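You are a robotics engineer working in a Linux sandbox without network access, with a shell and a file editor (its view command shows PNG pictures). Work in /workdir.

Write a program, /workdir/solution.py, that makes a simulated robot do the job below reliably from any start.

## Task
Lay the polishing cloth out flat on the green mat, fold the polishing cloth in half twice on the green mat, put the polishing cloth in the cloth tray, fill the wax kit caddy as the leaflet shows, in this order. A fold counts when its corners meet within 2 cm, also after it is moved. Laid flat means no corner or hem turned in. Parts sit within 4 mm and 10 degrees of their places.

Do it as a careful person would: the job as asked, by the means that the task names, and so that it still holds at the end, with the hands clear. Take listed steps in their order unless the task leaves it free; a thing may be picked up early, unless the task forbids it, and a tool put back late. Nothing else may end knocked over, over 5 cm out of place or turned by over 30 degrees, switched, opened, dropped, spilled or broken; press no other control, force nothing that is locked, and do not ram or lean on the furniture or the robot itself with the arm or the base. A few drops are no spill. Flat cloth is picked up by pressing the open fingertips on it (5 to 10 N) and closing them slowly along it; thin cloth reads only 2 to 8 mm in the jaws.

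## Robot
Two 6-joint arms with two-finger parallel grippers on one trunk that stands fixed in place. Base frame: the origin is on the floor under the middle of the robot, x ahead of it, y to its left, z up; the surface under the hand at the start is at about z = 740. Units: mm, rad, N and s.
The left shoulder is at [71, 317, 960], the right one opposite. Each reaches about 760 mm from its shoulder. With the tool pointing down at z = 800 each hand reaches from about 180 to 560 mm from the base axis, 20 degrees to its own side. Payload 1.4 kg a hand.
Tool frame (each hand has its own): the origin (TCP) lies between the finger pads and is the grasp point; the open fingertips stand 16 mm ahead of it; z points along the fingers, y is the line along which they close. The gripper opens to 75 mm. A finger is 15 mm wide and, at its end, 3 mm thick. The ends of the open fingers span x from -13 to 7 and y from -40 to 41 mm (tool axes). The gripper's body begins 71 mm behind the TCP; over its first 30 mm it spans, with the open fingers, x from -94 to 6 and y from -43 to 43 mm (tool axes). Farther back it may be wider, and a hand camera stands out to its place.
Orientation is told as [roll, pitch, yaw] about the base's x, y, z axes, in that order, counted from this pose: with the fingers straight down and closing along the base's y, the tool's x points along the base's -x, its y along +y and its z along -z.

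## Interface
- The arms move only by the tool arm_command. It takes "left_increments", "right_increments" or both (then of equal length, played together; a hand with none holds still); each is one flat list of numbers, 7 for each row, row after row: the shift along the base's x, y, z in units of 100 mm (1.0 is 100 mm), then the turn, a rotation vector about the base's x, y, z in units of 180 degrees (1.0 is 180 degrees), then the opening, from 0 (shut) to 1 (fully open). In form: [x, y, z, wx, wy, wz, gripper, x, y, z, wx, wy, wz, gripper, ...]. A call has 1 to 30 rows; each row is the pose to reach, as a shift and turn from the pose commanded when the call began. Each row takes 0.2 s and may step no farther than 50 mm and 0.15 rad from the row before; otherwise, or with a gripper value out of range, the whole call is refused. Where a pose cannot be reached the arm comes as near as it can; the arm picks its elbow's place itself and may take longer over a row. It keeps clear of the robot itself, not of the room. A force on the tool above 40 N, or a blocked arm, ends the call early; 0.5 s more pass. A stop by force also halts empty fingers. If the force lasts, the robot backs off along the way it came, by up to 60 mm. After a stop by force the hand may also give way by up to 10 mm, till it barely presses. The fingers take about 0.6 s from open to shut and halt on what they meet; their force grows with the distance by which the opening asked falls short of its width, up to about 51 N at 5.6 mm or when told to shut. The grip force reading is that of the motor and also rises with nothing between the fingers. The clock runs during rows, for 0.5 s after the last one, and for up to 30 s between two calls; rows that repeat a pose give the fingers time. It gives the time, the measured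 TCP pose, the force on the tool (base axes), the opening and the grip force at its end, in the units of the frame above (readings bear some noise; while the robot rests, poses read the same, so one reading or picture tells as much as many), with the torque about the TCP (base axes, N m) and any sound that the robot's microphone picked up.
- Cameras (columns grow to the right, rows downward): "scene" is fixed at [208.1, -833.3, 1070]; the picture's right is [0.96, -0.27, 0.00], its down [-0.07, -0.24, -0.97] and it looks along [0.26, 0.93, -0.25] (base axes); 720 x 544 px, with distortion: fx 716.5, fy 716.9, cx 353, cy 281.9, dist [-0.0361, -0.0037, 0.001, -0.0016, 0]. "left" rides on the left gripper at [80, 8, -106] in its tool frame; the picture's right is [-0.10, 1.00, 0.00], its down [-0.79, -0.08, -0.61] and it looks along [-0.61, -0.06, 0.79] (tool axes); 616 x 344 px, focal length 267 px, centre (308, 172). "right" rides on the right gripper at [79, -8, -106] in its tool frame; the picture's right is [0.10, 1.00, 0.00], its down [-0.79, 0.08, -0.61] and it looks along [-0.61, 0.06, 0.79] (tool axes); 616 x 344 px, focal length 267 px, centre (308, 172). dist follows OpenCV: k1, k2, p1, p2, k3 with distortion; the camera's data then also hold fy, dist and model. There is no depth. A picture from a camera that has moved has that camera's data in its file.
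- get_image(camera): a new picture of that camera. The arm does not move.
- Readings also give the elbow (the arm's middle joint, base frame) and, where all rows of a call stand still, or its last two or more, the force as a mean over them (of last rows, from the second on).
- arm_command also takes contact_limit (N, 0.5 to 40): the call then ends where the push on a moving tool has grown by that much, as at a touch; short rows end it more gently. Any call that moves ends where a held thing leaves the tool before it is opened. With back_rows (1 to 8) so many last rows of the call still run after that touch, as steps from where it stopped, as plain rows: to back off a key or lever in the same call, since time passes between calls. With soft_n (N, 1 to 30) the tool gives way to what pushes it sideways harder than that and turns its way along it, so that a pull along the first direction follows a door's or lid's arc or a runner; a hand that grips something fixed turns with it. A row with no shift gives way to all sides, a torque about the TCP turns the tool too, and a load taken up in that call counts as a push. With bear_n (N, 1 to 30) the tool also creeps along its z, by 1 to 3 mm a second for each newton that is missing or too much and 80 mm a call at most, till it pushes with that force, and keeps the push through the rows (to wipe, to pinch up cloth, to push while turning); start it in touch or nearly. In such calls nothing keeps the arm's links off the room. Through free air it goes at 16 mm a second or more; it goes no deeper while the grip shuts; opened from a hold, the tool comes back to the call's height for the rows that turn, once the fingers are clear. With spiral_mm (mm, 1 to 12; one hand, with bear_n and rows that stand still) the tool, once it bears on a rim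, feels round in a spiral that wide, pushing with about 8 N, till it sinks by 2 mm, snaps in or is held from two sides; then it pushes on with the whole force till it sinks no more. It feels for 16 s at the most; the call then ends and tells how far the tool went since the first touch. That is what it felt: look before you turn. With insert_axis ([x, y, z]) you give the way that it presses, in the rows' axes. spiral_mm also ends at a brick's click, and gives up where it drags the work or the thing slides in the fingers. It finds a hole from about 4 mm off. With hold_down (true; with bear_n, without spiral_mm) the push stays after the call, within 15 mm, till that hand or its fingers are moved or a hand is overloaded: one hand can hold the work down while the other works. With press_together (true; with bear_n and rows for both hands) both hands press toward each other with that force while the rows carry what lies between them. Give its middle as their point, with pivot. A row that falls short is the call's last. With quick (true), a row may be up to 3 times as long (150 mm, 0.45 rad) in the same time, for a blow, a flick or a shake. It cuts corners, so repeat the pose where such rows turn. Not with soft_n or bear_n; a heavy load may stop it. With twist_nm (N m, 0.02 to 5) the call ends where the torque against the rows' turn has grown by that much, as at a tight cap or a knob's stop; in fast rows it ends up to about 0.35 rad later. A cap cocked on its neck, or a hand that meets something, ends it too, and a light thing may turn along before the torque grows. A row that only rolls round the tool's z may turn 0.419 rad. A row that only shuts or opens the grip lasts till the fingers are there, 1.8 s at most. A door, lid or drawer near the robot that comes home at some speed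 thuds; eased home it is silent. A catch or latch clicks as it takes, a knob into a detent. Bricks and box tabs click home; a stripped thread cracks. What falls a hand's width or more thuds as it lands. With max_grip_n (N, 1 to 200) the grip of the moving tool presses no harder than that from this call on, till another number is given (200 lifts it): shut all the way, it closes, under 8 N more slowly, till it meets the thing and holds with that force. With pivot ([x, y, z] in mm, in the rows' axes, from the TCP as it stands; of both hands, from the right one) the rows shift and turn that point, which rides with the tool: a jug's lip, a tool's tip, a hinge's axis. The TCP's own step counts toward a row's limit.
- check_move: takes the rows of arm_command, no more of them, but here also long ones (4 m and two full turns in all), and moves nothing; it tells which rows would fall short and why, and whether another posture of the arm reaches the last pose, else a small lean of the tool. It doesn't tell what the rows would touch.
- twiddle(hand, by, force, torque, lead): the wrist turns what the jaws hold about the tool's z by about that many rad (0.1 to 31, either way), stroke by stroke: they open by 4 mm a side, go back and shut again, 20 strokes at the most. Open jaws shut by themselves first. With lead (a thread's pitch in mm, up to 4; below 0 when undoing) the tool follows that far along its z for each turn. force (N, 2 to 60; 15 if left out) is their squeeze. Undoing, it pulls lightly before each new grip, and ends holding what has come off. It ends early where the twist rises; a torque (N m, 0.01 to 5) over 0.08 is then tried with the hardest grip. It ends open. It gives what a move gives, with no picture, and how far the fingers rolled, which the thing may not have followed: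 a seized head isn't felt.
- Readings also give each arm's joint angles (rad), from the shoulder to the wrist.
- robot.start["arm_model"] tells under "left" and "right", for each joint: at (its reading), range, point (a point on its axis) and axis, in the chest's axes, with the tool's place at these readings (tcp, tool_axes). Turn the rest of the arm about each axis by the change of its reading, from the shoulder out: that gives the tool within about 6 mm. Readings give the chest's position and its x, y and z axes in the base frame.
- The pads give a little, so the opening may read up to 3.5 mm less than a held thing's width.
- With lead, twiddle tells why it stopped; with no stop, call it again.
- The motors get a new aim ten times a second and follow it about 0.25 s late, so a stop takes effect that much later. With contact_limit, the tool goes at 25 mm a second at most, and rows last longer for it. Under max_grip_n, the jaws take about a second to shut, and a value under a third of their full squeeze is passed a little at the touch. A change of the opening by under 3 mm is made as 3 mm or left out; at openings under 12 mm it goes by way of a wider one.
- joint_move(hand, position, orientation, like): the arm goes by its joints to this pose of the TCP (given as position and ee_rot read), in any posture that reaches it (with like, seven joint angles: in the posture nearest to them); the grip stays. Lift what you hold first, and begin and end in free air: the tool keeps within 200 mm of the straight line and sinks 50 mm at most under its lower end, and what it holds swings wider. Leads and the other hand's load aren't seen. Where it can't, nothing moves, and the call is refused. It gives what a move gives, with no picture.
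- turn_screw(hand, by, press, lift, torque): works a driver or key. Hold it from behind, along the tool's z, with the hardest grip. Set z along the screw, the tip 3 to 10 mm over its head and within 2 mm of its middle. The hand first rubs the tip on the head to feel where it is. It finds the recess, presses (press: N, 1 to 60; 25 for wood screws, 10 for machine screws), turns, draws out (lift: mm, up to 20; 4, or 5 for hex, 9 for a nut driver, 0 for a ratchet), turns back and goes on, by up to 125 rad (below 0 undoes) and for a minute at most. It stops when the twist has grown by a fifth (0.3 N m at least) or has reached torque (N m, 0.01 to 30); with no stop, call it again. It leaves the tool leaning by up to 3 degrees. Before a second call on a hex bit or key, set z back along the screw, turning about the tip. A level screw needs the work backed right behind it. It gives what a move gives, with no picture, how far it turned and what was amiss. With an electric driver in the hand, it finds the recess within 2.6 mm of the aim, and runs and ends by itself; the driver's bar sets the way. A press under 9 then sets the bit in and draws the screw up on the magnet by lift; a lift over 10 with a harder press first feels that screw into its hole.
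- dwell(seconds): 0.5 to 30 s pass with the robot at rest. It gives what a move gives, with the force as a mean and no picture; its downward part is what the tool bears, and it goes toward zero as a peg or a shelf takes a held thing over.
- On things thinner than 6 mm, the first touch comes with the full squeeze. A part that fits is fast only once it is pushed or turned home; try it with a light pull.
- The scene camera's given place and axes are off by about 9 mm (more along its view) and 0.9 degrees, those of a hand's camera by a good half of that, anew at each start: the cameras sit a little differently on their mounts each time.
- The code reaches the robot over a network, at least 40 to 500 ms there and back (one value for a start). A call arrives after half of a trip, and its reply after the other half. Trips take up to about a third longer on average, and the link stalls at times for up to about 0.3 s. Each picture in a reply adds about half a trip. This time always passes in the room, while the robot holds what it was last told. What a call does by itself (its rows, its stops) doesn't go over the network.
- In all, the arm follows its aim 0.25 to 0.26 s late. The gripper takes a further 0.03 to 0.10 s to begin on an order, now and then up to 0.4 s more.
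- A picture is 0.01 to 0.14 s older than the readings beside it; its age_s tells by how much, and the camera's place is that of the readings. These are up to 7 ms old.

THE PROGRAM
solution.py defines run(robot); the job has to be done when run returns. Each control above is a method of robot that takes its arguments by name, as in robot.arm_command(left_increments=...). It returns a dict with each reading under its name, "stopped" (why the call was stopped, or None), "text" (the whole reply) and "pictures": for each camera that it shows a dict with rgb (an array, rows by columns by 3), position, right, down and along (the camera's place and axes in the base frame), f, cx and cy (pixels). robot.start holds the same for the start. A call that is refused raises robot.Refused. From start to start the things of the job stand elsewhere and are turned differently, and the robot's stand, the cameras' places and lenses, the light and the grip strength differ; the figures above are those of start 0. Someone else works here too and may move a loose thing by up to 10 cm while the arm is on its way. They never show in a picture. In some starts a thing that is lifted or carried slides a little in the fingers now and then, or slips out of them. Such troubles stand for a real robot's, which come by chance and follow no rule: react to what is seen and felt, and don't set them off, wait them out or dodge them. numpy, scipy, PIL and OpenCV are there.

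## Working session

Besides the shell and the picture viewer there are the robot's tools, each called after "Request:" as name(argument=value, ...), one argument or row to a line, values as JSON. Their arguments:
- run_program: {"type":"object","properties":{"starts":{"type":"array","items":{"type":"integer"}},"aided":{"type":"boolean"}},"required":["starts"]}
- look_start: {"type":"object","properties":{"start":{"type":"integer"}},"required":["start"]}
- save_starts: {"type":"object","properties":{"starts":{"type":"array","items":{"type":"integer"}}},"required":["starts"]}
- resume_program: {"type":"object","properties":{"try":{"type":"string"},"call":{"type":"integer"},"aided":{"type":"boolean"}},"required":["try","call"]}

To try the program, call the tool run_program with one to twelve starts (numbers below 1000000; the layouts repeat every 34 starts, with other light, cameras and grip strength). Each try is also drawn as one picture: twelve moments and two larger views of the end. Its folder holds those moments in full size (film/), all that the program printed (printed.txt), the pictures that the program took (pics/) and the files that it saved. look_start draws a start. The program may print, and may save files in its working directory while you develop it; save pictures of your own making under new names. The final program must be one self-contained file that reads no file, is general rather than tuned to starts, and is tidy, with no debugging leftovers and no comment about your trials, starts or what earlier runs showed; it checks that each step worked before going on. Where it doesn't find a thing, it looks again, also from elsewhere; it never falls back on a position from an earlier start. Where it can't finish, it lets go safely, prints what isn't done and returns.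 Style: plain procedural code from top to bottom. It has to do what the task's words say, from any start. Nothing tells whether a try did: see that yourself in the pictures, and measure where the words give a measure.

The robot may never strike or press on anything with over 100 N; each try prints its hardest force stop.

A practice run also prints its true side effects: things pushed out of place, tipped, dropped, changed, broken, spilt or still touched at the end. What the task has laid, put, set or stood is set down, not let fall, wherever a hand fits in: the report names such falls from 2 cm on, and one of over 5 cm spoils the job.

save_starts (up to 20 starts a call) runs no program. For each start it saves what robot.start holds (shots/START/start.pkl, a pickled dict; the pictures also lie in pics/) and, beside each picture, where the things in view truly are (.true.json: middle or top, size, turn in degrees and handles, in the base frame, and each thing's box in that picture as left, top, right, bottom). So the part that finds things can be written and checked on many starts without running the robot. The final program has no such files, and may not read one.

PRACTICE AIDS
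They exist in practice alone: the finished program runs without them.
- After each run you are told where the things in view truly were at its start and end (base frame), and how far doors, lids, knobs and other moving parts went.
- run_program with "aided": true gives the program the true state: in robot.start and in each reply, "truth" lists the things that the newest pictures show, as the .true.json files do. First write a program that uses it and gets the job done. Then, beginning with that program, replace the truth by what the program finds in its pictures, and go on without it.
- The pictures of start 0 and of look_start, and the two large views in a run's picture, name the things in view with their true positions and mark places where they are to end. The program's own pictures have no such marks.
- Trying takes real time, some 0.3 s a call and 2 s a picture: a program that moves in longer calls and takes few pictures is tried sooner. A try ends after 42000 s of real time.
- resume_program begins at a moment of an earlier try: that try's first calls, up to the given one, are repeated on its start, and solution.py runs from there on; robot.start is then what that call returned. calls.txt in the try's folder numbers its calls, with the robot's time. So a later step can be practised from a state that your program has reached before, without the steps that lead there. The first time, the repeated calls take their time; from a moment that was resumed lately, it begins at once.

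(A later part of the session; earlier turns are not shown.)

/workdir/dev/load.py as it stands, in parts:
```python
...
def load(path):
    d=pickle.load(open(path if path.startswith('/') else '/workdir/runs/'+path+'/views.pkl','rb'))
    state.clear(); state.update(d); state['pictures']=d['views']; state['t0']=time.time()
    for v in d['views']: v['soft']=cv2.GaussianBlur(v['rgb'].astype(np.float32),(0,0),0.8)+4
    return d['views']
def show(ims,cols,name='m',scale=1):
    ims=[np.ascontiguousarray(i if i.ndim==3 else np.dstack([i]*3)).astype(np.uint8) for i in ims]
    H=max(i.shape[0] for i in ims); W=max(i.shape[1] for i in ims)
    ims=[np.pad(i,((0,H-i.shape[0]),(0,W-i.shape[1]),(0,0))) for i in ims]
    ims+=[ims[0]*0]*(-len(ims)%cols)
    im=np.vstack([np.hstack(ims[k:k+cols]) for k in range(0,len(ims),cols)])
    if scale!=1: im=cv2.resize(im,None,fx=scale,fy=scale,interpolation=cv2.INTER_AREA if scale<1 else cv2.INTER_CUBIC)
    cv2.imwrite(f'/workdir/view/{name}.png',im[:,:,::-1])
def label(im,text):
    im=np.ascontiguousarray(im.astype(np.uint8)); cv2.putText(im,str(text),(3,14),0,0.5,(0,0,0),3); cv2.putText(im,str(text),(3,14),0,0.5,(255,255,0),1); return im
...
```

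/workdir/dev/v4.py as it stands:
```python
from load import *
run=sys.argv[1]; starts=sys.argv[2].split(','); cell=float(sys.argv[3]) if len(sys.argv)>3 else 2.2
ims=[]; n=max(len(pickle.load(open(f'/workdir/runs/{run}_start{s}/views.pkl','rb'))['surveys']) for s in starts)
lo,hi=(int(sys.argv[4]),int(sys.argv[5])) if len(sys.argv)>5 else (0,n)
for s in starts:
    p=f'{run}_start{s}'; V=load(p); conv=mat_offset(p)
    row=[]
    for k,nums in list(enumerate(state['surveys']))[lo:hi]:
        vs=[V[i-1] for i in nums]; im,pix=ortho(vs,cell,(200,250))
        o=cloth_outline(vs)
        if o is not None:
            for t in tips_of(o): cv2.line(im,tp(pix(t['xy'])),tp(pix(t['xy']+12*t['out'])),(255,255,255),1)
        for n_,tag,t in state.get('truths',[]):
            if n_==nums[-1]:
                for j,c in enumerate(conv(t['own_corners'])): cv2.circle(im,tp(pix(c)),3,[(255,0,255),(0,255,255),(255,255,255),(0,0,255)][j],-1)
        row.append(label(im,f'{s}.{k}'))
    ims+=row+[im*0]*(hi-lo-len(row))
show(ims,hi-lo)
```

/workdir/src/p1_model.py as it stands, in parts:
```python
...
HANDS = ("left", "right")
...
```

View /workdir/view/m.png

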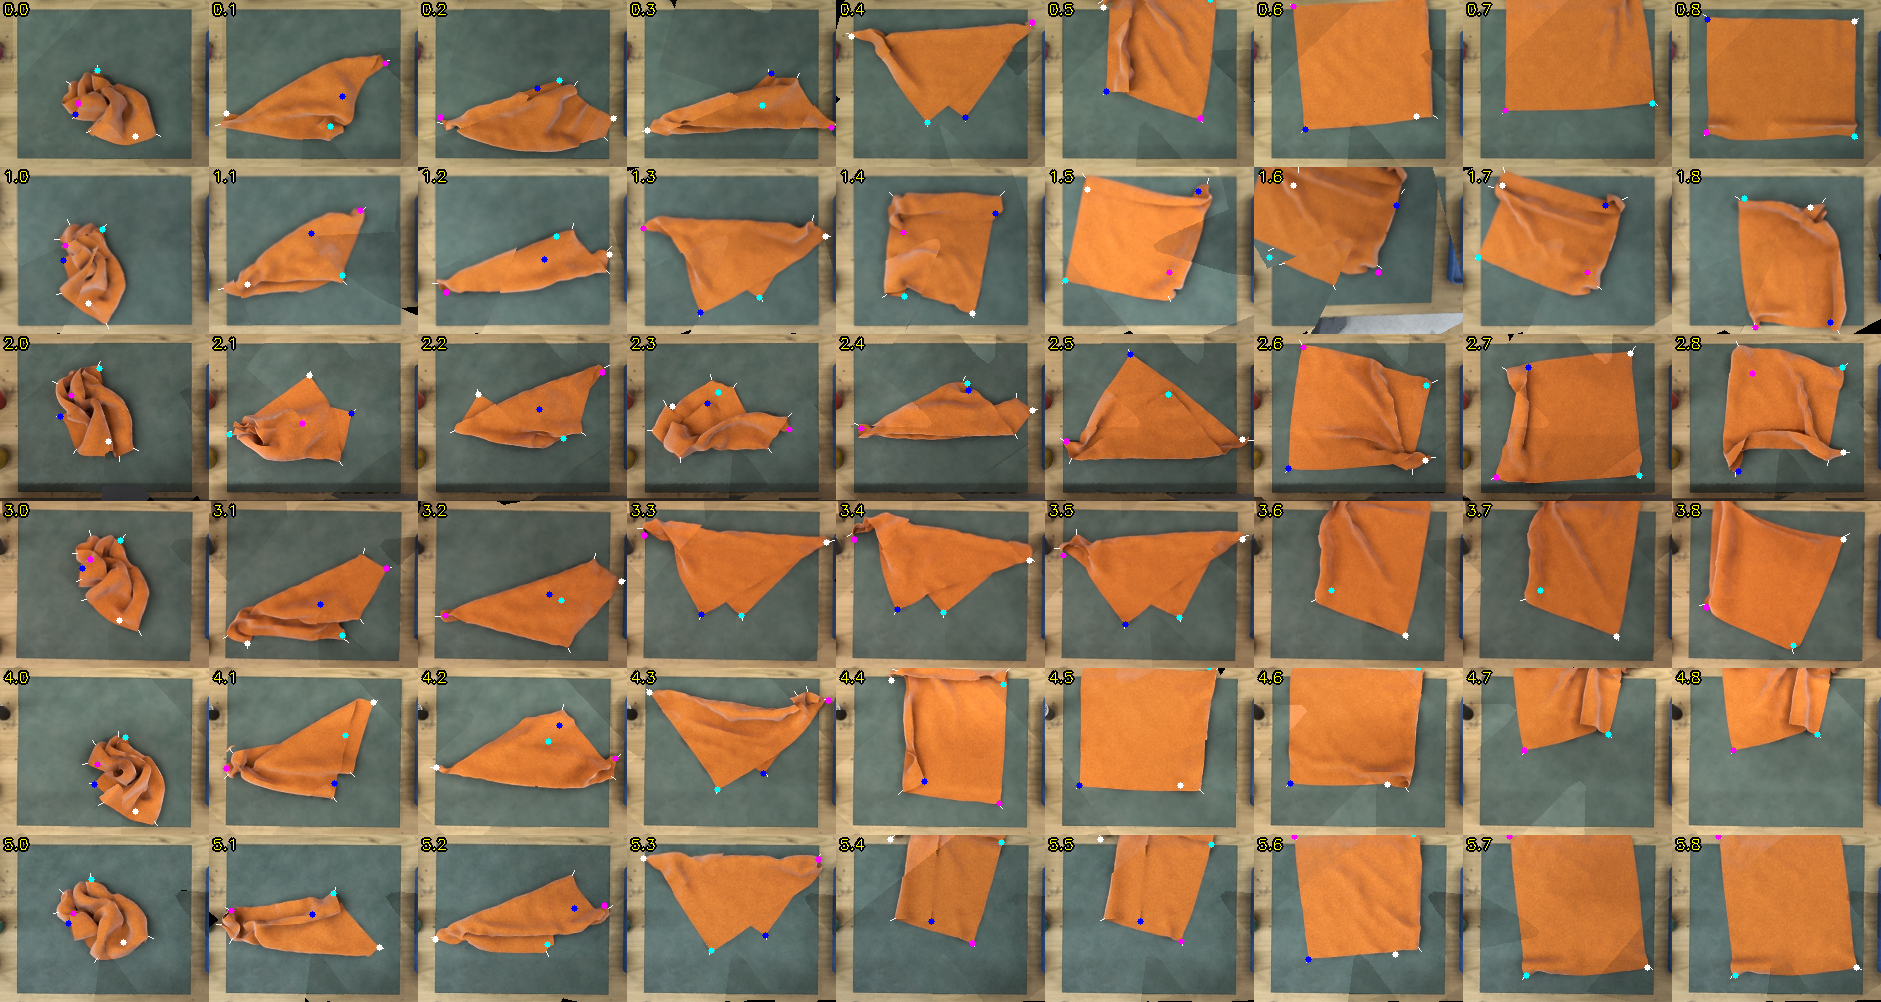

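```bash
cd /workdir/dev; cat v9.py; for s in 0 1 2 4 6 8 9 11 13 17 22 26; do echo "== $s $(grep -h PARAMS ../runs/018_start$s/log.txt | cut -c14-)"; grep -h "ACT\|PINCHED\|rectangle" ../runs/018_start$s/log.txt | cut -c1-7,14-150 | sed 's/np.float64//g; s/rectangle.*sides/  sides/' | awk '{printf "%s | ", $0} END {print ""}' | cut -c1-1500; done 2>&1 | head -c 14000
```

```text
# python3 v9.py RUN starts kind tags : crops round the fingertips for each pinch of a kind
from load import *
import re,ast
run=sys.argv[1]; kind=sys.argv[3]; tags=sys.argv[4].split(',')
ims=[]
for s in sys.argv[2].split(','):
    V=load(f'{run}_start{s}'); lines=open(f'/workdir/runs/{run}_start{s}/log.txt').read().splitlines()
    last=0
    for l in lines:
        m=re.search(r'picture (\d+)',l)
        if m: last=int(m.group(1))
        if 'PINCHED' in l:
            for hand,w,k,yaw,tilt in ast.literal_eval(l[l.index('['):]):
                if k!=kind: continue
                for tag in tags:
                    c=[v for v in V if v.get('tag')==tag and v['hand']==hand and (last-4<v['number']<=last if tag in('pinch','lifted') else last<v['number']<=last+4)]
                    im=c[-1]['rgb'][40:250,188:428].copy() if c else np.zeros((210,240,3))
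                    ims.append(label(im,f'{s}/{last} {hand[0]} w{w} t{tilt}' if tag==tags[0] else tag))
show(ims,int(sys.argv[5]) if len(sys.argv)>5 else 8,'m',float(sys.argv[6]) if len(sys.argv)>6 else 0.9)
== 0 layout 0 PARAMS [True, 34, 16, 11, 9]
  50.5   sides [238.3 141.7] missing [39.4 42.2 47.3 28.7] area 0.228 |   50.5 ACT any [-119.6 -125. ] |   64.5 PINCHED [('left', 2.4, 0, -115, 0)] |   91.7 ACT corner |  113.5 PINCHED [('left', 2.6, 0, -131, 0)] |  129.0 ACT diagonal |  156.5 PINCHED [('right', 2.8, -7, 85, 0)] |  168.1 ACT short |  189.4 PINCHED [('right', 0.0, 0, -52, 2)] |  213.4 PINCHED [('right', 2.8, 0, -55, 2)] |  226.6 ACT long |  248.8 PINCHED [('left', 2.2, 0, -39, 39)] |  277.6   sides [325.6 262.3] missing [ 3.7 10.2 41.5 16.5] area 0.6 |  277.6 ACT hem flip -1.0 [(6.2, 5.9)] |  300.9 PINCHED [('left', 2.8, 0, -87, 0), ('right', 3.0, 0, 110, 0)] |  326.8   sides [357.1 226.4] missing [28.  66.6 35.   5.8] area 0.59 |  326.8 ACT any [123.7 129.3] |  341.2 PINCHED [('left', 2.4, 0, 41, 2)] |  356.9 ACT corner |  374.8 PINCHED [('left', 2.2, 0, -76, 0)] |  389.0 ACT diagonal |  416.5 PINCHED [('right', 2.4, 0, 42, 0)] |  429.7 ACT short |  454.8 PINCHED [('right', 2.4, 14, -76, 11)] |  468.2 ACT long |  488.9   sides [343.  217.3] missing [37.2 61.3 18.9 52.6] area 0.561 |  488.9 ACT any [ -51.4 -153.2] |  501.3 PINCHED [('left', 3.2, 0, -153, 0)] |  520.9 ACT corner |  540.1 PINCHED [('left', 2.4, 0, -131, 0)] |  555.6 ACT diagonal |  578.2 PINCHED [('right', 2.8, 0, 49, 0)] |  590.9 ACT short |  611.5   sides [449.  223.3] missing [152.8 128.3  12.4  16.1] area  | 
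== 1 layout 1 PARAMS [False, 34, 16, 11, -12]
  49.4   sides [243.3 156.2] missing [18.4 55.9 40.  54.4] area 0.244 |   49.4 ACT any [-175.3   -2.9] |   64.7 PINCHED [('right', 3.0, -29, -12, 0)] |   84.1 ACT corner |  104.5   sides [383.5 166.3] missing [78.6 37.2 63.3 13.4] area 0.391 |  104.5 ACT any [  6.8 148.4] |  123.3 PINCHED [('right', 3.0, 0, 109, 0)] |  146.2 ACT corner |  172.9 PINCHED [('right', 3.0, 0, 138, 0)] |  190.4 ACT diagonal |  219.1 PINCHED [('left', 3.3, 0, 315, 7)] |  240.2 ACT short |  263.9 PINCHED [('left', 1.1, -82, -21, 36)] |  281.6 ACT long |  310.1 PINCHED [('right', 3.0, 0, 29, 0)] |  345.3   sides [299.  292.4] missing [ 2.6 11.5 10.7 27.9] area 0.7 |  345.3 ACT any [-136.9  159. ] |  372.9 PINCHED [('right', 3.0, 0, 126, 0)] |  394.8 ACT corner |  419.3 PINCHED [('right', 3.3, 0, 106, 0)] |  437.3 ACT diagonal |  466.0 PINCHED [('left', 3.3, 0, 285, 6)] |  487.7 ACT short |  516.1 PINCHED [('left', 2.6, 67, -37, 39)] |  533.0 ACT long |  560.2 PINCHED [('right', 1.9, -14, 36, 7)] |  593.8   sides [327.  264.1] missing [ 2.5 36.1  9.  19.5] area 0.6 |  593.8 ACT hem flip -1.0 [(5.7, 5.2)] |  618.8 PINCHED [('left', 3.3, 0, -95, 5), ('right', 3.0, 0, -84, 0)] |  656.2   sides [370.2 244.9] missing [22.5  5.1  5.2 19.5] area 0.78 | 
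== 2 layout 2 PARAMS [True, 34, 11, 11, 0]
  42.6   sides [237.3 157.5] missing [29.9 42.4 26.7 28. ] area 0.265 |   42.6 ACT any [126.5  14.4] |   56.8 PINCHED [('left', 3.3, 0, -32, 0)] |   77.8 ACT corner |   98.8   sides [323.  186.4] missing [111.1  27.2  52.1  13.6] area 0.354 |   98.8 ACT any [-68.9 -26.9] |  111.5 PINCHED [('left', 4.0, 0, -134, -2)] |  131.0 ACT corner |  154.3 PINCHED [('left', 1.0, 0, -134, 1)] |  170.1 ACT diagonal |  193.4 PINCHED [('right', 2.3, 0, 45, -11)] |  206.0 ACT short |  226.9 PINCHED [('right', 2.3, -29, 12, 5)] |  241.4 ACT long |  261.7 PINCHED [('left', 2.3, 14, -38, 0)] |  291.4   sides [366.3 298.8] missing [ 5.5 54.4 13.5 11.9] area 0.9 |  291.4 ACT hem flip 1.0 [(4.4, 3.1)] |  309.3 PINCHED [('left', 2.6, 0, -84, 0), ('right', 2.3, 0, 88, 0)] |  346.6   sides [368.9 272.6] missing [ 7.1 16.1  8.2  6. ] area 0.87 |  346.6 ACT hem final -1.0 [(2.3, 1.9), (4.1, 2.8)] |  370.3 PINCHED [('left', 2.6, 0, -96, 0), ('right', 2.3, 0, 93, 0)] |  402.7   sides [371.4 274.6] missing [ 2.6 15.9 13.9 19.6] area 0.8 | 
== 4 layout 4 PARAMS [False, 34, 11, 11, 9]
  51.6   sides [228.3 156.4] missing [52.5 30.3 50.9 26.5] area 0.236 |   51.6 ACT any [-25.7  41.6] |   64.3 PINCHED [('right', 2.8, 0, 110, 0)] |   84.8 ACT corner |  105.1 PINCHED [('right', 3.0, 0, 131, 0)] |  121.4 ACT diagonal |  146.7 PINCHED [('left', 2.8, 0, 276, -2)] |  159.9 ACT short |  183.9 PINCHED [('left', 2.3, 0, 48, 0)] |  199.5 ACT long |  222.0   sides [318.7 234.7] missing [ 9.5 69.2 14.7 91.5] area 0.478 |  222.0 ACT any [ 115.7 -112. ] |  239.6 PINCHED [('right', 2.5, 0, -74, 0)] |  256.3 ACT corner |  277.6 PINCHED [('right', 2.3, 0, 123, 0)] |  294.1 ACT diagonal |  319.3 PINCHED [('left', 1.8, -7, 298, -15)] |  332.8 ACT short |  360.8 PINCHED [('left', 2.5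, 0, 31, 0)] |  376.3 ACT long |  398.6   sides [349.9 190.9] missing [24.2  6.2 27.2  2.1] area 0.517 |  398.6 ACT any [ 155.8 -121.2] |  415.6 PINCHED [('right', 3.0, 0, -100, 0)] |  433.0 ACT corner |  447.0   sides [438.8 208.1] missing [120.  148.2  20.5   1.6] area 0 |  447.0 ACT any [ 136.4 -215. ] |  467.2 PINCHED [('right', 3.0, -22, 113, 0)] |  485.0 ACT corner |  509.2 PINCHED [('right', 2.5, 0, 144, -1)] |  525.5 ACT diagonal |  556.3   sides [438.5 152.8] missing [ 88.6 103.5  22.3  11.6] area 0.38 | 
== 6 layout 6 PARAMS [True, 34, 16, 11, -12]
  43.1   sides [239.1 148.1] missing [14.1 41.2 23.1 28.3] area 0.258 |   43.1 ACT any [111.7  57.9] |   61.0 PINCHED [('right', 3.7, 0, -29, 4)] |   77.9 ACT corner |  100.2 PINCHED [('right', 2.7, 0, 106, 0)] |  116.1 ACT diagonal |  141.3 PINCHED [('left', 0.3, 0, 301, 0)] |  167.7 PINCHED [('left', 2.4, 0, 297, 0)] |  185.0 ACT short |  212.2 PINCHED [('left', 2.7, 0, 53, 0)] |  225.3 ACT long |  243.8   sides [312.  284.8] missing [10.9 77.4  2.4 86.9] area 0.574 |  243.8 ACT any [  65.7 -144.9] |  262.5 PINCHED [('right', 2.7, -7, 64, 0)] |  278.3 ACT corner |  298.7 PINCHED [('right', 4.4, 0, 151, 0)] |  313.7 ACT diagonal |  337.4 PINCHED [('left', 3.4, 0, 309, 0)] |  354.6 ACT short |  381.4 PINCHED [('left', 2.7, 0, 65, 0)] |  395.5 ACT long |  413.9   sides [284.  237.5] missing [24.2 51.6 60.2 49. ] area 0.456 |  413.9 ACT any [ 87.1 -14.3] |  428.5 PINCHED [('right', 0.0, -7, 68, 7)] |  443.5   sides [289.2 243.4] missing [14.7 41.3 92.2 62.6] area 0.464 |  443.5 ACT any [ 82.  -13.7] |  460.0 PINCHED [('right', 0.0, -7, 66, 3)] |  475.3   sides [289.6 242.3] missing [15.  41.2 90.9 62. ] area 0.462 | 
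== 8 layout 8 PARAMS [False, 34, 16, 11, 0]
  52.9   sides [236.4 173. ] missing [28.7 72.7 23.1 38.3] area 0.282 |   52.9 ACT any [-138.9  -99.7] |   68.3 PINCHED [('right', 2.9, -22, 6, 0)] |   88.6 ACT corner |  107.9   sides [370.2 154.8] missing [56.5 84.  21.9 48.4] area 0.321 |  107.9 ACT any [-33.6 116.7] |  130.7 PINCHED [('right', 3.0, 0, 117, 0)] |  153.6 ACT corner |  181.3 PINCHED [('right', 2.9, 0, 114, 0)] |  197.8 ACT diagonal |  226.1 PINCHED [('left', 2.7, 0, 293, 0)] |  242.4 ACT short |  274.7 PINCHED [('left', 2.5, 22, 69, 12)] |  293.2 ACT long |  318.9 PINCHED [('right', 2.3, 0, 48, 35)] |  356.3   sides [312.8 265.7] missing [88.3 11.2  7.8 17.3] area 0.58 |  356.3 ACT any [144.9 137.3] |  378.6 PINCHED [('right', 2.5, -37, 48, 37)] |  403.4 ACT corner |  427.2 PINCHED [('right', 2.5, 0, 127, 0)] |  444.9 ACT diagonal |  473.5 PINCHED [('left', 2.9, 0, 301, 0)] |  490.0 ACT short |  523.9 PINCHED [('left', 0.0, 22, 67, 15)] |  554.1 PINCHED [('left', 3.0, 29, 74, 13)] |  572.0 ACT long |  597.2 PINCHED [('right', 2.3, 0, 48, 39)] |  629.6   sides [274.8 177.4] missing [29.3  5.  85.8 27.9] area 0.298 |  629.6 ACT any [  61.7 -128.5] |  646.7 PINCHED [('right', 0.0, 7, -106, 0)] |  662.7   sides [275.2 182.9] missing [28.9  7.9 89.4 38.2] area 0.294 | 
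== 9 layout 9 PARAMS [True, 28, 11, 11, 9]
  48.8   sides [238.7 167.6] missing [46.6 38.7 41.9 29.6] area 0.285 |   48.8 ACT any [-26.  117.7] |   69.1 PINCHED [('right', 3.2, 0, 117, 8)] |   95.3 ACT corner |  121.4 PINCHED [('right', 2.8, 0, 124, 0)] |  138.2 ACT diagonal |  166.1   sides [394.4 123.8] missing [ 7.7 20.8 67.8 69.7] area 0.317 |  166.1 ACT any [ 135.6 -228.9] |  188.1 PINCHED [('right', 2.5, -14, 103, 0)] |  206.2 ACT corner |  230.3 PINCHED [('right', 2.5, 0, 146, 0)] |  246.9 ACT diagonal |  273.7 PINCHED [('left', 2.0, 0, 312, 0)] |  287.9 ACT short |  315.1 PINCHED [('left', 2.8, 0, 51, 0)] |  331.0 ACT long |  357.0 PINCHED [('right', 2.8, -29, -41, 0)] |  393.4   sides [321.9 295.2] missing [ 5.2 13.3  8.7 22. ] area 0.7 |  393.4 ACT any [ 112.  -146.5] |  408.1 PINCHED [('right', 1.8, 0, -46, 0)] |  425.9 ACT corner |  448.3 PINCHED [('right', 0.0, 0, 125, 6)] |  476.2 PINCHED [('right', 0.2, 0, 128, 4)] |  503.6 PINCHED [('right', 2.5, 0, 129, 4)] |  519.1 ACT diagonal |  545.1 PINCHED [('left', 2.8, 0, 314, 0)] |  559.3 ACT short |  587.2 PINCHED [('left', 2.8, 0, 55, 0)] |  603.1 ACT long |  625.3 PINCHED [('right', 2.8, 0, 45, 39)] |  657.4   sides [361.  279.9] missing [15.9 22.8 15.   7.7] area 0.8 |  657.4 ACT hem flip 1.0 [(3.8, 2.4), (5.9, 5.6)] |  681.0 PINCHED [('left', 2.8, 0, -86, 0), ('right', 2.5, 0, 80, 0)] |  710.9   sides [372.  268.4] missing [10.1 20.4  5.1  6.2] area 0.8 |  710.9 ACT fold 0.3503626065500094 |  731.1 PINCHED [('left', 2.5, 0, -89, 0), ('right', 2.5, 0, 90,
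== 11 layout 11 PARAMS [False, 28, 11, 11, -12]
  51.1   sides [244.1 169.7] missing [23.4 41.1 35.7 55.1] area 0.285 |   51.1 ACT any [-114.2  -28.7] |   64.0 PINCHED [('left', 2.3, 0, -141, 0)] |   84.8 ACT corner |  106.3 PINCHED [('left', 2.3, 0, -142, 0)] |  122.5 ACT diagonal |  149.4 PINCHED [('right', 3.3, 0, 64, -15)] |  167.5 ACT short |  192.1 PINCHED [('right', 2.6, 0, -47, 0)] |  206.7 ACT long |  226.4 PINCHED [('left', 2.3, 0, -48, 35)] |  258.0   sides [324. 267.] missing [17.4 25.3 20.6  6.8] area 0.707 |  258.0 ACT any [156.8 177.2] |  277.5 PINCHED [('left', 3.3, 0, 50, 11)] |  299.8 ACT corner |  323.3 PINCHED [('left', 2.3, 0, -136, 4)] |  338.5 ACT diagonal |  366.8 PINCHED [('right', 2.0, 0, 33, -22)] |  380.9 ACT short |  410.1 PINCHED [('right', 2.3, 0, -50, 0)] |  424.4 ACT long |  447.8 PINCHED [('left', 2.3, 0, -46, 39)] |  476.5   sides [314.6 244.4] missing [40.1 47.4  9.4 12. ] area 0.57 |  476.5 ACT any [ 150.6 -142.4] |  489.6 PINCHED [('left', 3.0, 0, -50, 23)] |  506.8 ACT corner |  527.3 PINCHED [('left', 2.6, 0, -132, 0)] |  543.6 ACT diagonal |  570.8 PINCHED [('right', 2.3, 0, 32, -14)] |  584.6 ACT short |  610.8 PINCHED [('right', 2.3, 0, -36, 0)] |  630.1 ACT long |  656.8   sides [352.8 189.5] missing [65.6 45.9 13.9 35. ] area 0.460 |  656.8 ACT any [175.   90.9] |  672.3 PINCHED [('left', 2.0, 22, 323, 18)] |  689.8 ACT corner |  713.4 PINCHED [('left', 3.0, 22, 378, 0)] |  727.3 ACT diagonal |  756.5   sides [353.4 138.6] missing [74.4  9.7 58.7 19.1] area 0.295 | 
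== 13 layout 13 PARAMS [True, 28, 16, 18, 0]
  44.5   sides [232.  165.5] missing [33.1 42.7 35.6 49.1] area 0.260 |   44.5 ACT any [-142.2  -61.1] |   57.7 PINCHED [('left', 3.0, 22, 326, -15)] |   74.4 ACT corner |   89.8   sides [303.8 141.7] missing [72.1 34.2 18.3 25. ] area 0.273 |   89.8 ACT any [-42.1 -50.2] |  107.0 PINCHED [('left', 2.2, 0, -126, 0)] |  132.0 ACT corner |  152.4 PINCHED [('left', 2.5, 0, -127, 4)] |  167.5 ACT diagonal |  193.3 PINCHED [('right', 2.9, 14, 61, -19)] |  207.1 ACT short |  236.7 PINCHED [('right', 2.7, 0, -46, 1)] |  251.6 ACT long |  277.5 PINCHED [('left', 3.8, 14, -35, 39)] |  310.7   sides [324.7 296.7] missing [ 2.1 25.6 96.9 45. ] area 0.6 |  310.7 ACT any [143.1 123.7] |  328.3 PINCHED [('left', 2.1, 0, 39, 0)] |  345.6 ACT corner |  366.0 PINCHED [('left', 0.0, 0, -127, 0)] |  391.1 PINCHED [('left', 2.9, 0, -130, 0)] |  406.4 ACT diagonal |  426.5 PINCHED [('right', 1.6, 0, 58, 0)] |  439.7 ACT short |  468.3 PINCHED [('right', 2.9, -7, -46, 2)] |  482.9 ACT long |  509.1   sides [340.3 261.4] missing [91.4 13.  68.   4.9] area 0.586 |  509.1 ACT any [ 17.6 137.6] |  525.9 PINCHED [('left', 3.1, 0, 108, 0)] |  542.7 ACT corner |  563.5 PINCHED [('left', 2.5, 0, -133, 1)] |  578.4 ACT diagonal |  603.3 PINCHED [('right', 3.4, 0, 46, -11)] |  616.3 ACT short |  647.0 PINCHED [('right', 2.9, 0, -43, 0)] |  660.5 ACT long |  686.4   sides [302.7 259.3] missing [10.7 22.7  9.7 94.2] area 0.537 | 
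== 17 layout 17 PARAMS [False, 28, 16, 18, 9]
  52.6   sides [229.5 133.3] missing [45.  20.7 51.7 30.2] area 0.206 |   52.6 ACT any [-115.5  -90.7] |   73.8 PINCHED [('right', 7.1, -14, 8, 0)] |   93.2 ACT corner |  117.3 PINCHED [('right', 2.2, 0, 116, 6)] |  134.7 ACT diagonal |  163.7 PINCHED [('left', 2.7, 0, 311, 0)] |  179.4 ACT short |  207.1 PINCHED [('left', 1.9, -14, 72, 0)] |  224.2 ACT long |  245.9   sides [367.4 233.2] missing [113.7 123.4  36.8   2.1] area 0.4 |  245.9 ACT any [140.2 -91.1] |  261.1 PINCHED [('right', 0.0, 0, -98, 11)] |  271.6   sides [311.1 301.5] missing [ 18.7  49.6  12.  170.5] area 0.4 |  271.6 ACT any [153.7 -94.2] |  291.7 PINCHED [('right', 2.6, -14, 71, 26)] |  310.8 ACT corner |  342.1 PINCHED [('right', 2.2, 0, 71, 18)] |  355.8 ACT diagonal |  386.2   sides [425.3 195.1] missing [ 43.8  12.5 117.8 117.7] area  |  386.2 ACT any [-208.4   11.4] |  412.1 PINCHED [('right', 2.6, 0, 143, 1)] |  434.9 ACT corner |  460.2 PINCHED [('right', 1.9, 0, 160, -2)] |  477.6 ACT diagonal |  507.7   sides [422.3 206.5] missing [ 25.1  10.6 118.6 124.5] area 0.4 | 
== 22 layout 22 PARAMS [True, 28, 11, 18, -12]
  52.2   sides [247.6 148.9] missing [48.2 55.7 29.  14. ] area 0.245 |   52.2 ACT any [89.3 10.7] |   64.9 PINCHED [('left', 3.1, 0, -29, 0)] |   81.6 ACT corner |  101.3 PINCHED [('left', 2.1, 0, -138, 4)] |  117.8 ACT diagonal |  138.7 PINCHED [('right', 0.5, 0, 64, 15)] |  167.7 PINCHED [('right', 2.3, 0, 67, 19)] |  181.1 ACT short |  201.8 PINCHED [('right', 1.8, 52, 25, 35)] |  215.1 ACT long |  239.8   sides [361.4 244.8] missing [50.9  7.  13.6 84.9] area 0.545 |  239.8 ACT any [128.2 133.2] |  252.7 PINCHED [('left', 2.3, 0, 94, 0)] |  269.3 ACT corner |  291.2 PINCHED [('left', 2.3, 0, -109, 0)] |  305.9 ACT diagonal |  324.4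 PINCHED [('right', 2.7, 0, 48, 11)] |  338.0 ACT short |  360.1 PINCHED [('right', 1.8, 59, 29, 36)] |  378.3 ACT long |  400.2 PINCHED [('left', 2.6, 14, -28, 
```

```bash
cd /workdir/dev; cat > v10.py <<'E'
# python3 v10.py RUN start:lo-hi[,..] cols scale : tagged fingertip crops in a range of picture numbers
from load import *
run=sys.argv[1]; ims=[]
for spec in sys.argv[2].split(','):
    s,r=spec.split(':'); lo,hi=map(int,r.split('-'))
    V=load(f'{run}_start{s}')
    for hand in HANDS:
        for v in V:
            if lo<=v['number']<=hi and v.get('tag') and v['hand']==hand:
                ims.append(label(v['rgb'][20:290,148:468].copy(),f"{s}/{v['number']} {hand[0]} {v['tag']}"))
show(ims,int(sys.argv[3]),'m',float(sys.argv[4]))
E
grep -n "ACT hem\|picture" ../runs/018_start2/log.txt | awk '/ACT/{print} {last=$0}' ; grep -A400 "ACT hem flip" ../runs/018_start2/log.txt | grep "picture\|ACT" | awk '{printf "%s %s %s;", $3,$4,$5}'
```

```text
263: 291.4  1551 ACT hem flip 1.0 [(4.4, 3.1)]
316: 346.6  1861 ACT hem final -1.0 [(2.3, 1.9), (4.1, 2.8)]
ACT hem flip;picture 59 left;picture 60 right;picture 61 left;picture 62 right;picture 63 left;picture 64 right;picture 65 left;picture 66 right;picture 67 left;picture 68 left;picture 69 left;ACT hem final;picture 70 left;picture 71 right;picture 72 left;picture 73 right;picture 74 left;picture 75 right;picture 76 left;picture 77 right;picture 78 left;picture 79 right;picture 80 left;picture 81 left;picture 82 left;
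```

```bash
cd /workdir/dev; python3 v10.py 018 2:70-79 5 1.2; cp ../view/m.png ../view/a.png; cat v8.py; python3 v4.py 018 2 0.9 7 10
```

```text
# python3 v8.py RUN_start : rectified surveys (view/m.png) and tagged hand pictures (view/m2.png)
from load import *
run=sys.argv[1]; V=load(run); off=mat_offset(run)
ims=[]
for nums in state['surveys']:
    im,pix=ortho([V[n-1] for n in nums],float(sys.argv[2]) if len(sys.argv)>2 else 1.0,(200,230))
    t=[t for n,tag,t in state['truths'] if n==nums[-1]]
    if t:
        for k,c in enumerate(t[0]['own_corners']): cv2.circle(im,tp(pix(off(c))),3,[(255,0,0),(0,255,0),(0,0,255),(255,255,0)][k],-1)
    ims.append(label(im,nums))
show(ims,3)
tags=sys.argv[3].split(',') if len(sys.argv)>3 else None
show([label(v['rgb'].copy(),'%d %s %s'%(v['number'],v['hand'],v['tag'])) for v in V if 'tag' in v and (tags is None or v['tag'] in tags)],4,'m2',0.65)
```

View /workdir/view/a.png

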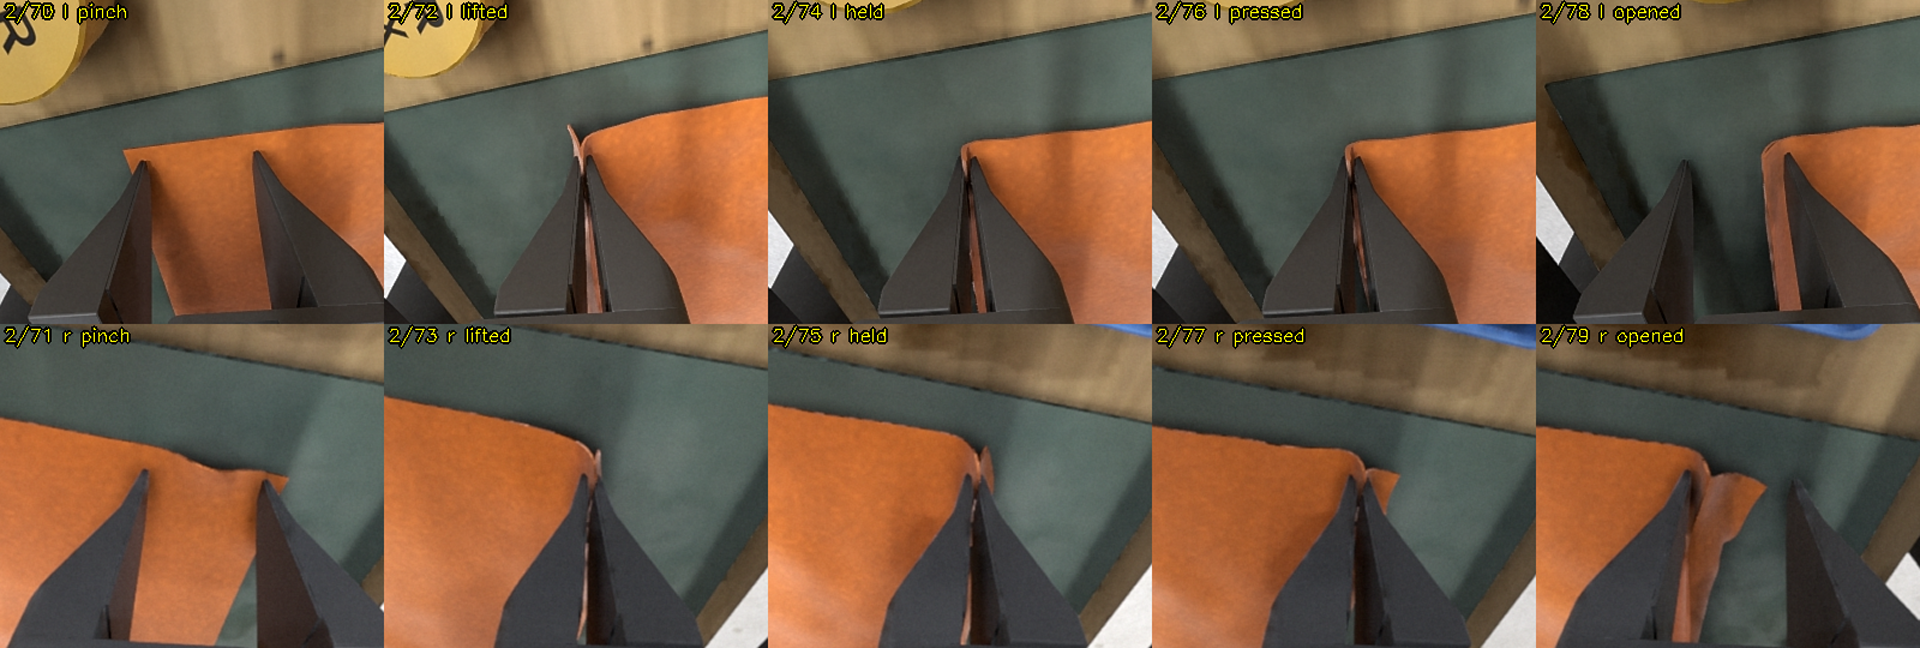

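View /workdir/view/m.png

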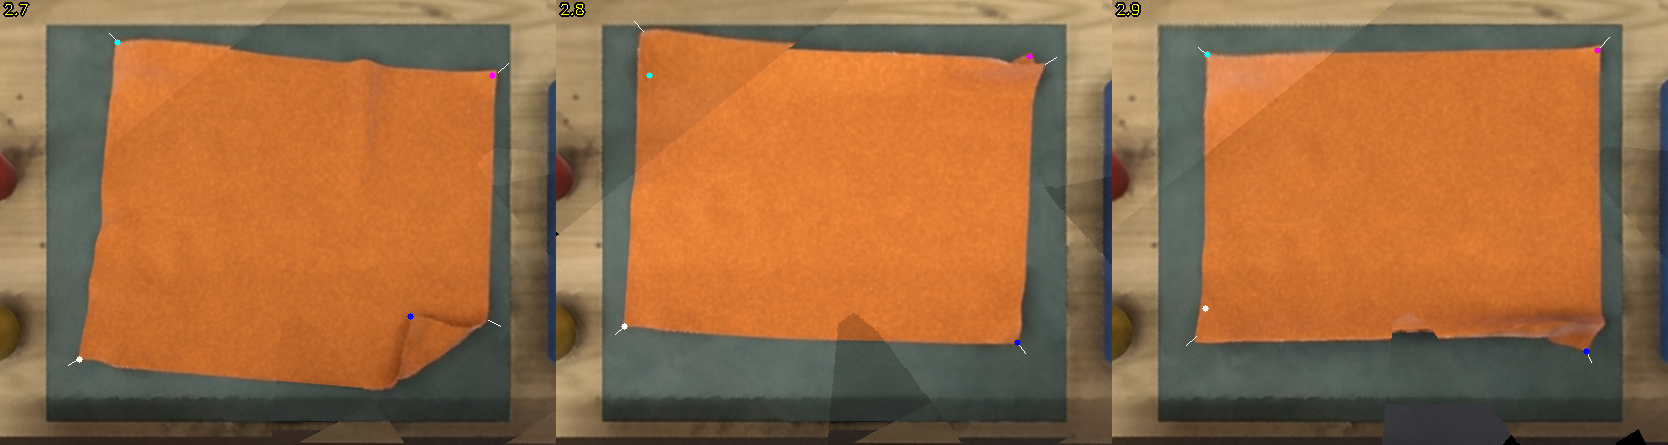

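```bash
cd /workdir/runs; ls -d 01[2-6]*; for r in 014 015 016; do echo == $r; grep -h "ACT\|PINCH\|TRUTH\|GIVEUP\|TEXT\|Refus" ${r}_*/log.txt | cut -c1-220 | tail -9; done; grep -n "def pinch\b" -A32 016_*/solution.py | head -60
```

```text
012_start3
013_start3
014_start3
015_start3
016_start3
== 014
 395.0   117 TRUTH shut [[143, 182, 1], [126, -166, 17], [-124, -175, 1], [-113, 175, 1]] open 0.88 top 18.0 sides [349. 251. 350. 256.] diag [446. 417.]
 404.0   164 TRUTH hanging [[152, 182, 12], [149, -161, 21], [113, -177, 12], [112, 165, 18]] open 0.15 top 154.0 sides [343.  40. 342.  44.] diag [361. 328.]
 408.5   199 TRUTH held [[38, 181, 1], [29, -163, 19], [35, -176, 1], [19, 151, 13]] open 0.48 top 20.0 sides [345.  23. 328.  37.] diag [357. 314.]
 429.3   264 TRUTH survey [[40, 180, 1], [29, -163, 19], [35, -176, 1], [21, 150, 14]] open 0.5 top 19.0 sides [344.  23. 327.  38.] diag [356. 313.]
== 015
 444.7   256 TRUTH hanging [[142, 179, 15], [167, -168, 25], [135, -175, 11], [133, 168, 19]] open 0.12 top 161.0 sides [348.  36. 343.  15.] diag [354. 338.]
 449.3   295 TRUTH held [[30, 180, 1], [23, -173, 13], [25, -180, 1], [13, 161, 5]] open 0.48 top 24.0 sides [353.  14. 341.  26.] diag [360. 334.]
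 470.5   355 TRUTH survey [[31, 179, 1], [25, -172, 13], [25, -180, 1], [14, 160, 6]] open 0.51 top 14.0 sides [351.  14. 340.  26.] diag [359. 332.]
 486.1   382   TEXT ["left hand out of reach, approached as far as the arm can: row 1 (row 1: the arm would meet the robot's body; short by 4.0 mm and 0.0 rad)"]
 487.2   384   TEXT ["left hand out of reach, approached as far as the arm can: row 1 (row 1: the arm would meet the robot's body; short by 12.0 mm and 0.017 rad)"]
 492.6   419 TRUTH shut [[29, 179, 2], [33, -162, 12], [25, -180, 1], [14, 162, 8]] open 0.51 top 21.0 sides [341.  23. 342.  23.] diag [359. 325.]
 501.3   437 TRUTH hanging [[28, 180, 3], [33, -162, 13], [25, -180, 1], [15, 162, 8]] open 0.51 top 21.0 sides [342.  23. 342.  23.] diag [360. 325.]
 507.0   450 TRUTH held [[28, 180, 3], [32, -163, 13], [25, -180, 1], [15, 162, 8]] open 0.5 top 16.0 sides [343.  22. 342.  23.] diag [360. 325.]
 530.2   499 TRUTH survey [[28, 180, 3], [31, -164, 13], [25, -180, 1], [15, 162, 8]] open 0.5 top 17.0 sides [344.  21. 342.  23.] diag [360. 326.]
== 016
 394.8   165 TRUTH shut [[137, 184, 1], [126, -166, 17], [-124, -175, 1], [-122, 175, 1]] open 0.89 top 19.0 sides [351. 251. 350. 259.] diag [444. 422.]
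 428.6   339 TRUTH survey [[47, 181, 12], [36, -166, 19], [42, -178, 1], [35, 167, 11]] open 0.5 top 19.0 sides [347.  22. 345.  18.] diag [359. 333.]
 451.2   447 TRUTH shut [[34, 174, 9], [47, -145, 19], [39, -178, 1], [23, 162, 7]] open 0.47 top 23.0 sides [319.  38. 340.  16.] diag [352. 308.]
 454.1   460   TEXT ['left hand out of reach, approached as far as the arm can: row 1 (row 1: the arm would meet the other arm; short by 15.0 mm and 0.017 rad)']
 454.1   464 GIVEUP Refused('it found no way there; nothing moved')
993:def pinch(plans):
994-    """Press the open fingertips down and close them along the cloth. Tells whether every hand holds cloth."""
995-    for hand in sorted(plans, key=lambda name: name != near_hand()):
996-        plan = state["holding"][hand] = plans[hand]
997-        travel(hand, motor_angles(hand, plan["start"] + 50 * UP, plan["axes"]), plan["opening"])
998-    play({hand: line_rows(hand, state["goal"][hand], plan["start"] + 10 * UP, plan["axes"], 16) for hand, plan in plans.items()})
999-    settle(plans, 2.0, 1)
1000-    play({hand: line_rows(hand, state["goal"][hand], plan["start"] - 11 * UP, plan["axes"], 8) for hand, plan in plans.items()})
1001-    for hand in plans:  #DEV
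1002-        look(hand)["tag"] = "pinch"  #DEV
1003-    for _ in range(3):
1004-        count = int(max(jaw_width(hand) for hand in plans) / 5) + 1
1005-        if play({hand: motor_angles(hand, *straight(goal_pose(hand), (plan["end"] - 10 * UP, plan["axes"]), count)) for hand, plan in plans.items()},
1006-                {hand: np.linspace(jaw_width(hand), 0, count + 1)[1:] for hand in plans}, rest=1):
1007-            break
1008-    for hand in plans:  #DEV
1009-        look(hand)["tag"] = "shut"  #DEV
1010-    carry({hand: [plan["end"] + 25 * UP] for hand, plan in plans.items()}, 14, {hand: leaning(hand, plan["end"], plan["axes"]) for hand, plan in plans.items()})
1011-    for hand in plans:  #DEV
1012-        look(hand)["tag"] = "lifted"  #DEV
1013-    log("PINCHED", [jaw_width(hand) for hand in plans], [(int(plan["sweep"]), int(plan["opening"]), int(leaning(hand, plan["end"], plan["axes"])[0] / DEG)) for hand, plan in plans.items()])  #DEV
1014-    return holds()
1015-
1016-
1017-def holds():
1018-    return all(jaw_width(hand) > 0.6 for hand in state["holding"])
1019-
1020-
1021-def let_go(opening=36.0):
1022-    """Open the hands that hold the cloth, each with its pinning finger in place, and draw them up."""
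1023-    poses = {hand: goal_pose(hand) for hand in state["holding"]}
1024-    ends = {hand: at_height(position + state["holding"][hand]["sweep"] * axes[:, 1] * (opening / 2 - 4), position[2]) for hand, (position, axes) in poses.items()}
1025-    leanings = {hand: leaning(hand, *pose) for hand, pose in poses.items()}
```

```bash
cd /workdir/dev; grep -h "sweep\|bear\|tilt\|PINCHED\|ACT\|SWEEP" ../runs/015_start3/log.txt ../runs/016_start3/log.txt | cut -c1-200 | head -20; python3 - <<'E'
from load import *
ims=[]
for r in ('015_start3','016_start3'):
    V=load(r)
    t=[v for v in V if v.get('tag')]
    print([(v['number'],v['hand'][0],v['tag']) for v in t])
    ims+=[label(v['rgb'][20:290,148:468].copy(),f"{r[:3]}/{v['number']} {v['hand'][0]} {v['tag']}") for v in t[-6:]]
V=load('018_start9')
t=[v for v in V if v.get('tag') in('pinch','lifted')][-6:]
ims+=[label(v['rgb'][20:290,148:468].copy(),f"018/{v['number']} {v['hand'][0]} {v['tag']}") for v in t]
show(ims,6)
E
```

```text
 498.7   432 extra tilt left [0. 0. 0. 0. 0. 0. 0. 0.]
 498.7   432 extra tilt right [ 0.  0.  0.  0.  4.  8. 12. 14.]
 501.3   440 extra tilt left [0. 0. 0. 0. 0. 0. 0. 0. 0. 0. 0. 0. 0. 0. 0.]
 501.3   440 extra tilt right [12.  8.  4.  0.  0.  0.  0.  0.  0.  0.  0.  0.  0.  0.  0.]
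 510.7   464 extra tilt left [0. 0. 0. 0.]
 510.7   464 extra tilt right [0. 0. 0. 0.]
[(1, 'l', 'iron'), (2, 'l', 'ironed'), (3, 'l', 'after'), (4, 'r', 'iron'), (5, 'r', 'ironed'), (6, 'r', 'after'), (7, 'l', 'pinch'), (8, 'r', 'pinch'), (9, 'l', 'shut'), (10, 'r', 'shut'), (11, 'l', 'opened'), (12, 'r', 'opened'), (16, 'l', 'pinch'), (17, 'r', 'pinch'), (18, 'l', 'shut'), (19, 'r', 'shut'), (20, 'l', 'hanging'), (21, 'r', 'hanging'), (22, 'l', 'held'), (23, 'r', 'held')]
[(1, 'l', 'pinch'), (2, 'r', 'pinch'), (3, 'l', 'shut'), (4, 'r', 'shut'), (5, 'l', 'opened'), (6, 'r', 'opened'), (10, 'l', 'pinch'), (11, 'r', 'pinch'), (12, 'l', 'shut'), (13, 'r', 'shut')]
```

View /workdir/view/m.png

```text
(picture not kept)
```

```bash
cd /workdir/runs; for r in 010 013 014 015 016; do echo == $r; grep -h " w " ${r}_*/log.txt | awk '{for(i=1;i<=NF;i++) if($i=="w") w=$(i+1); if (w+0<8) print $1,$3,w}' | tr '\n' ';' | cut -c1-700; echo; done; echo; grep -h "PINCHED" 017_*/log.txt | cut -c14-150 | head -40
```

```text
== 010
401.1 left 2.2;401.1 right 2.8;403.9 left 2.2;403.9 right 2.8;409.2 left 2.2;409.2 right 2.8;413.4 left 2.2;413.4 right 2.8;418.7 left 2.2;418.7 right 2.8;454.5 left 3.7;456.7 left 3.7;461.8 left 3.7;466.6 left 3.7;471.3 left 3.7;

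== 013
392.6 left 2.2;392.6 right 2.8;398.0 left 2.2;398.0 right 2.8;403.2 left 2.2;403.2 right 2.8;439.0 left 2.2;441.9 left 2.2;445.8 left 2.2;450.7 left 2.2;

== 014
395.0 left 7.4;395.0 right 2.2;398.6 left 6.8;398.6 right 2.2;404.0 left 6.8;404.0 right 2.2;408.5 left 6.8;408.5 right 2.2;

== 015
435.8 right 2.2;435.8 left 2.2;439.4 right 2.2;439.4 left 2.2;444.7 right 2.2;444.7 left 2.2;449.3 right 2.2;449.3 left 2.2;492.6 right 0.0;492.6 left 0.0;496.3 right 0.0;496.3 left 0.0;501.3 right 0.0;501.3 left 0.0;507.0 right 0.0;507.0 left 0.0;

== 016
394.8 right 2.2;394.8 left 2.5;398.5 right 2.2;398.5 left 2.5;404.0 right 2.2;404.0 left 2.5;408.1 right 2.2;408.1 left 2.5;451.2 right 0.0;451.2 left 2.2;454.1 right 0.0;454.1 left 2.2;


PINCHED [('left', 2.4, 'ridge', 63, 0)]
PINCHED [('left', 3.6, 'ridge', -81, 14)]
PINCHED [('left', 2.4, 'ridge', -77, 7)]
PINCHED [('left', 2.6, 'ridge', 285, -1), ('right', 3.4, 'ridge', 85, 2)]
PINCHED [('left', 2.6, 'ridge', 264, 0), ('right', 1.6, 'hem', 40, 19)]
PINCHED [('left', 1.6, 'hem', -7, 15), ('right', 2.2, 'hem', 15, 39)]
PINCHED [('left', 1.4, 'hem', -83, 1), ('right', 2.0, 'hem', -263, 1)]
PINCHED [('left', 0.8, 'hem', -87, 1), ('right', 1.6, 'hem', -267, 1)]
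PINCHED [('left', 1.8, 'ridge', -89, 0), ('right', 2.6, 'ridge', 90, 0)]
PINCHED [('left', 0.0, 'hem', 89, -1)]
PINCHED [('left', 0.0, 'hem', 90, -1)]
PINCHED [('right', 3.0, 'ridge', 32, 0)]
PINCHED [('right', 7.8, 'ridge', -41, 5)]
PINCHED [('left', 3.3, 'ridge', 262, 0), ('right', 2.2, 'ridge', -41, 0)]
PINCHED [('left', 3.0, 'ridge', 282, 27), ('right', 1.9, 'hem', 33, 0)]
PINCHED [('left', 2.2, 'ridge', -42, 38), ('right', 1.9, 'hem', -13, 15)]
PINCHED [('left', 0.0, 'hem', -25, 27), ('right', 2.2, 'hem', 19, 39)]
PINCHED [('right', 0.0, 'ridge', 59, 36)]
PINCHED [('left', 2.2, 'ridge', 338, 38), ('right', 3.0, 'ridge', 38, 34)]
PINCHED [('right', 3.5, 'ridge', 68, 0)]
PINCHED [('right', 2.6, 'ridge', -75, 0)]
PINCHED [('left', 3.3, 'ridge', 270, -8), ('right', 3.3, 'ridge', 76, 0)]
PINCHED [('left', 0.0, 'hem', -42, 34), ('right', 3.1, 'ridge', 110, 0)]
PINCHED [('left', 3.1, 'ridge', 267, 17), ('right', 1.8, 'hem', 49, 0)]
PINCHED [('left', 2.2, 'ridge', -34, 37), ('right', 1.1, 'hem', -7, 19)]
PINCHED [('left', 2.0, 'ridge', -3, 36), ('right', 3.1, 'ridge', -18, 15)]
PINCHED [('left', 1.8, 'hem', 266, 1), ('right', 1.8, 'hem', 86, 1)]
PINCHED [('left', 4.0, 'ridge', -32, 0)]
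PINCHED [('left', 1.7, 'ridge', -57, 0)]
PINCHED [('left', 2.0, 'hem', -77, -1), ('right', 3.3, 'ridge', 120, 1)]
PINCHED [('left', 3.0, 'ridge', -46, 0)]
PINCHED [('left', 3.0, 'ridge', 55, 13), ('right', 2.6, 'ridge', 99, 0)]
PINCHED [('left', 1.7, 'hem', 53, -1), ('right', 2.3, 'ridge', 101, 0)]
PINCHED [('left', 2.0, 'hem', 74, -2), ('right', 1.7, 'hem', 74, 2)]
PINCHED [('left', 1.7, 'hem', -81, -1), ('right', 2.3, 'hem', 98, 11)]
PINCHED [('left', 3.2, 'ridge', -27, 0)]
PINCHED [('left', 2.5, 'ridge', -89, 0)]
PINCHED [('left', 2.5, 'ridge', 292, 0), ('right', 2.2, 'ridge', -7, 25)]
PINCHED [('left', 2.6, 'ridge', 47, 13)]
PINCHED [('left', 2.3, 'ridge', -61, 0)]
```

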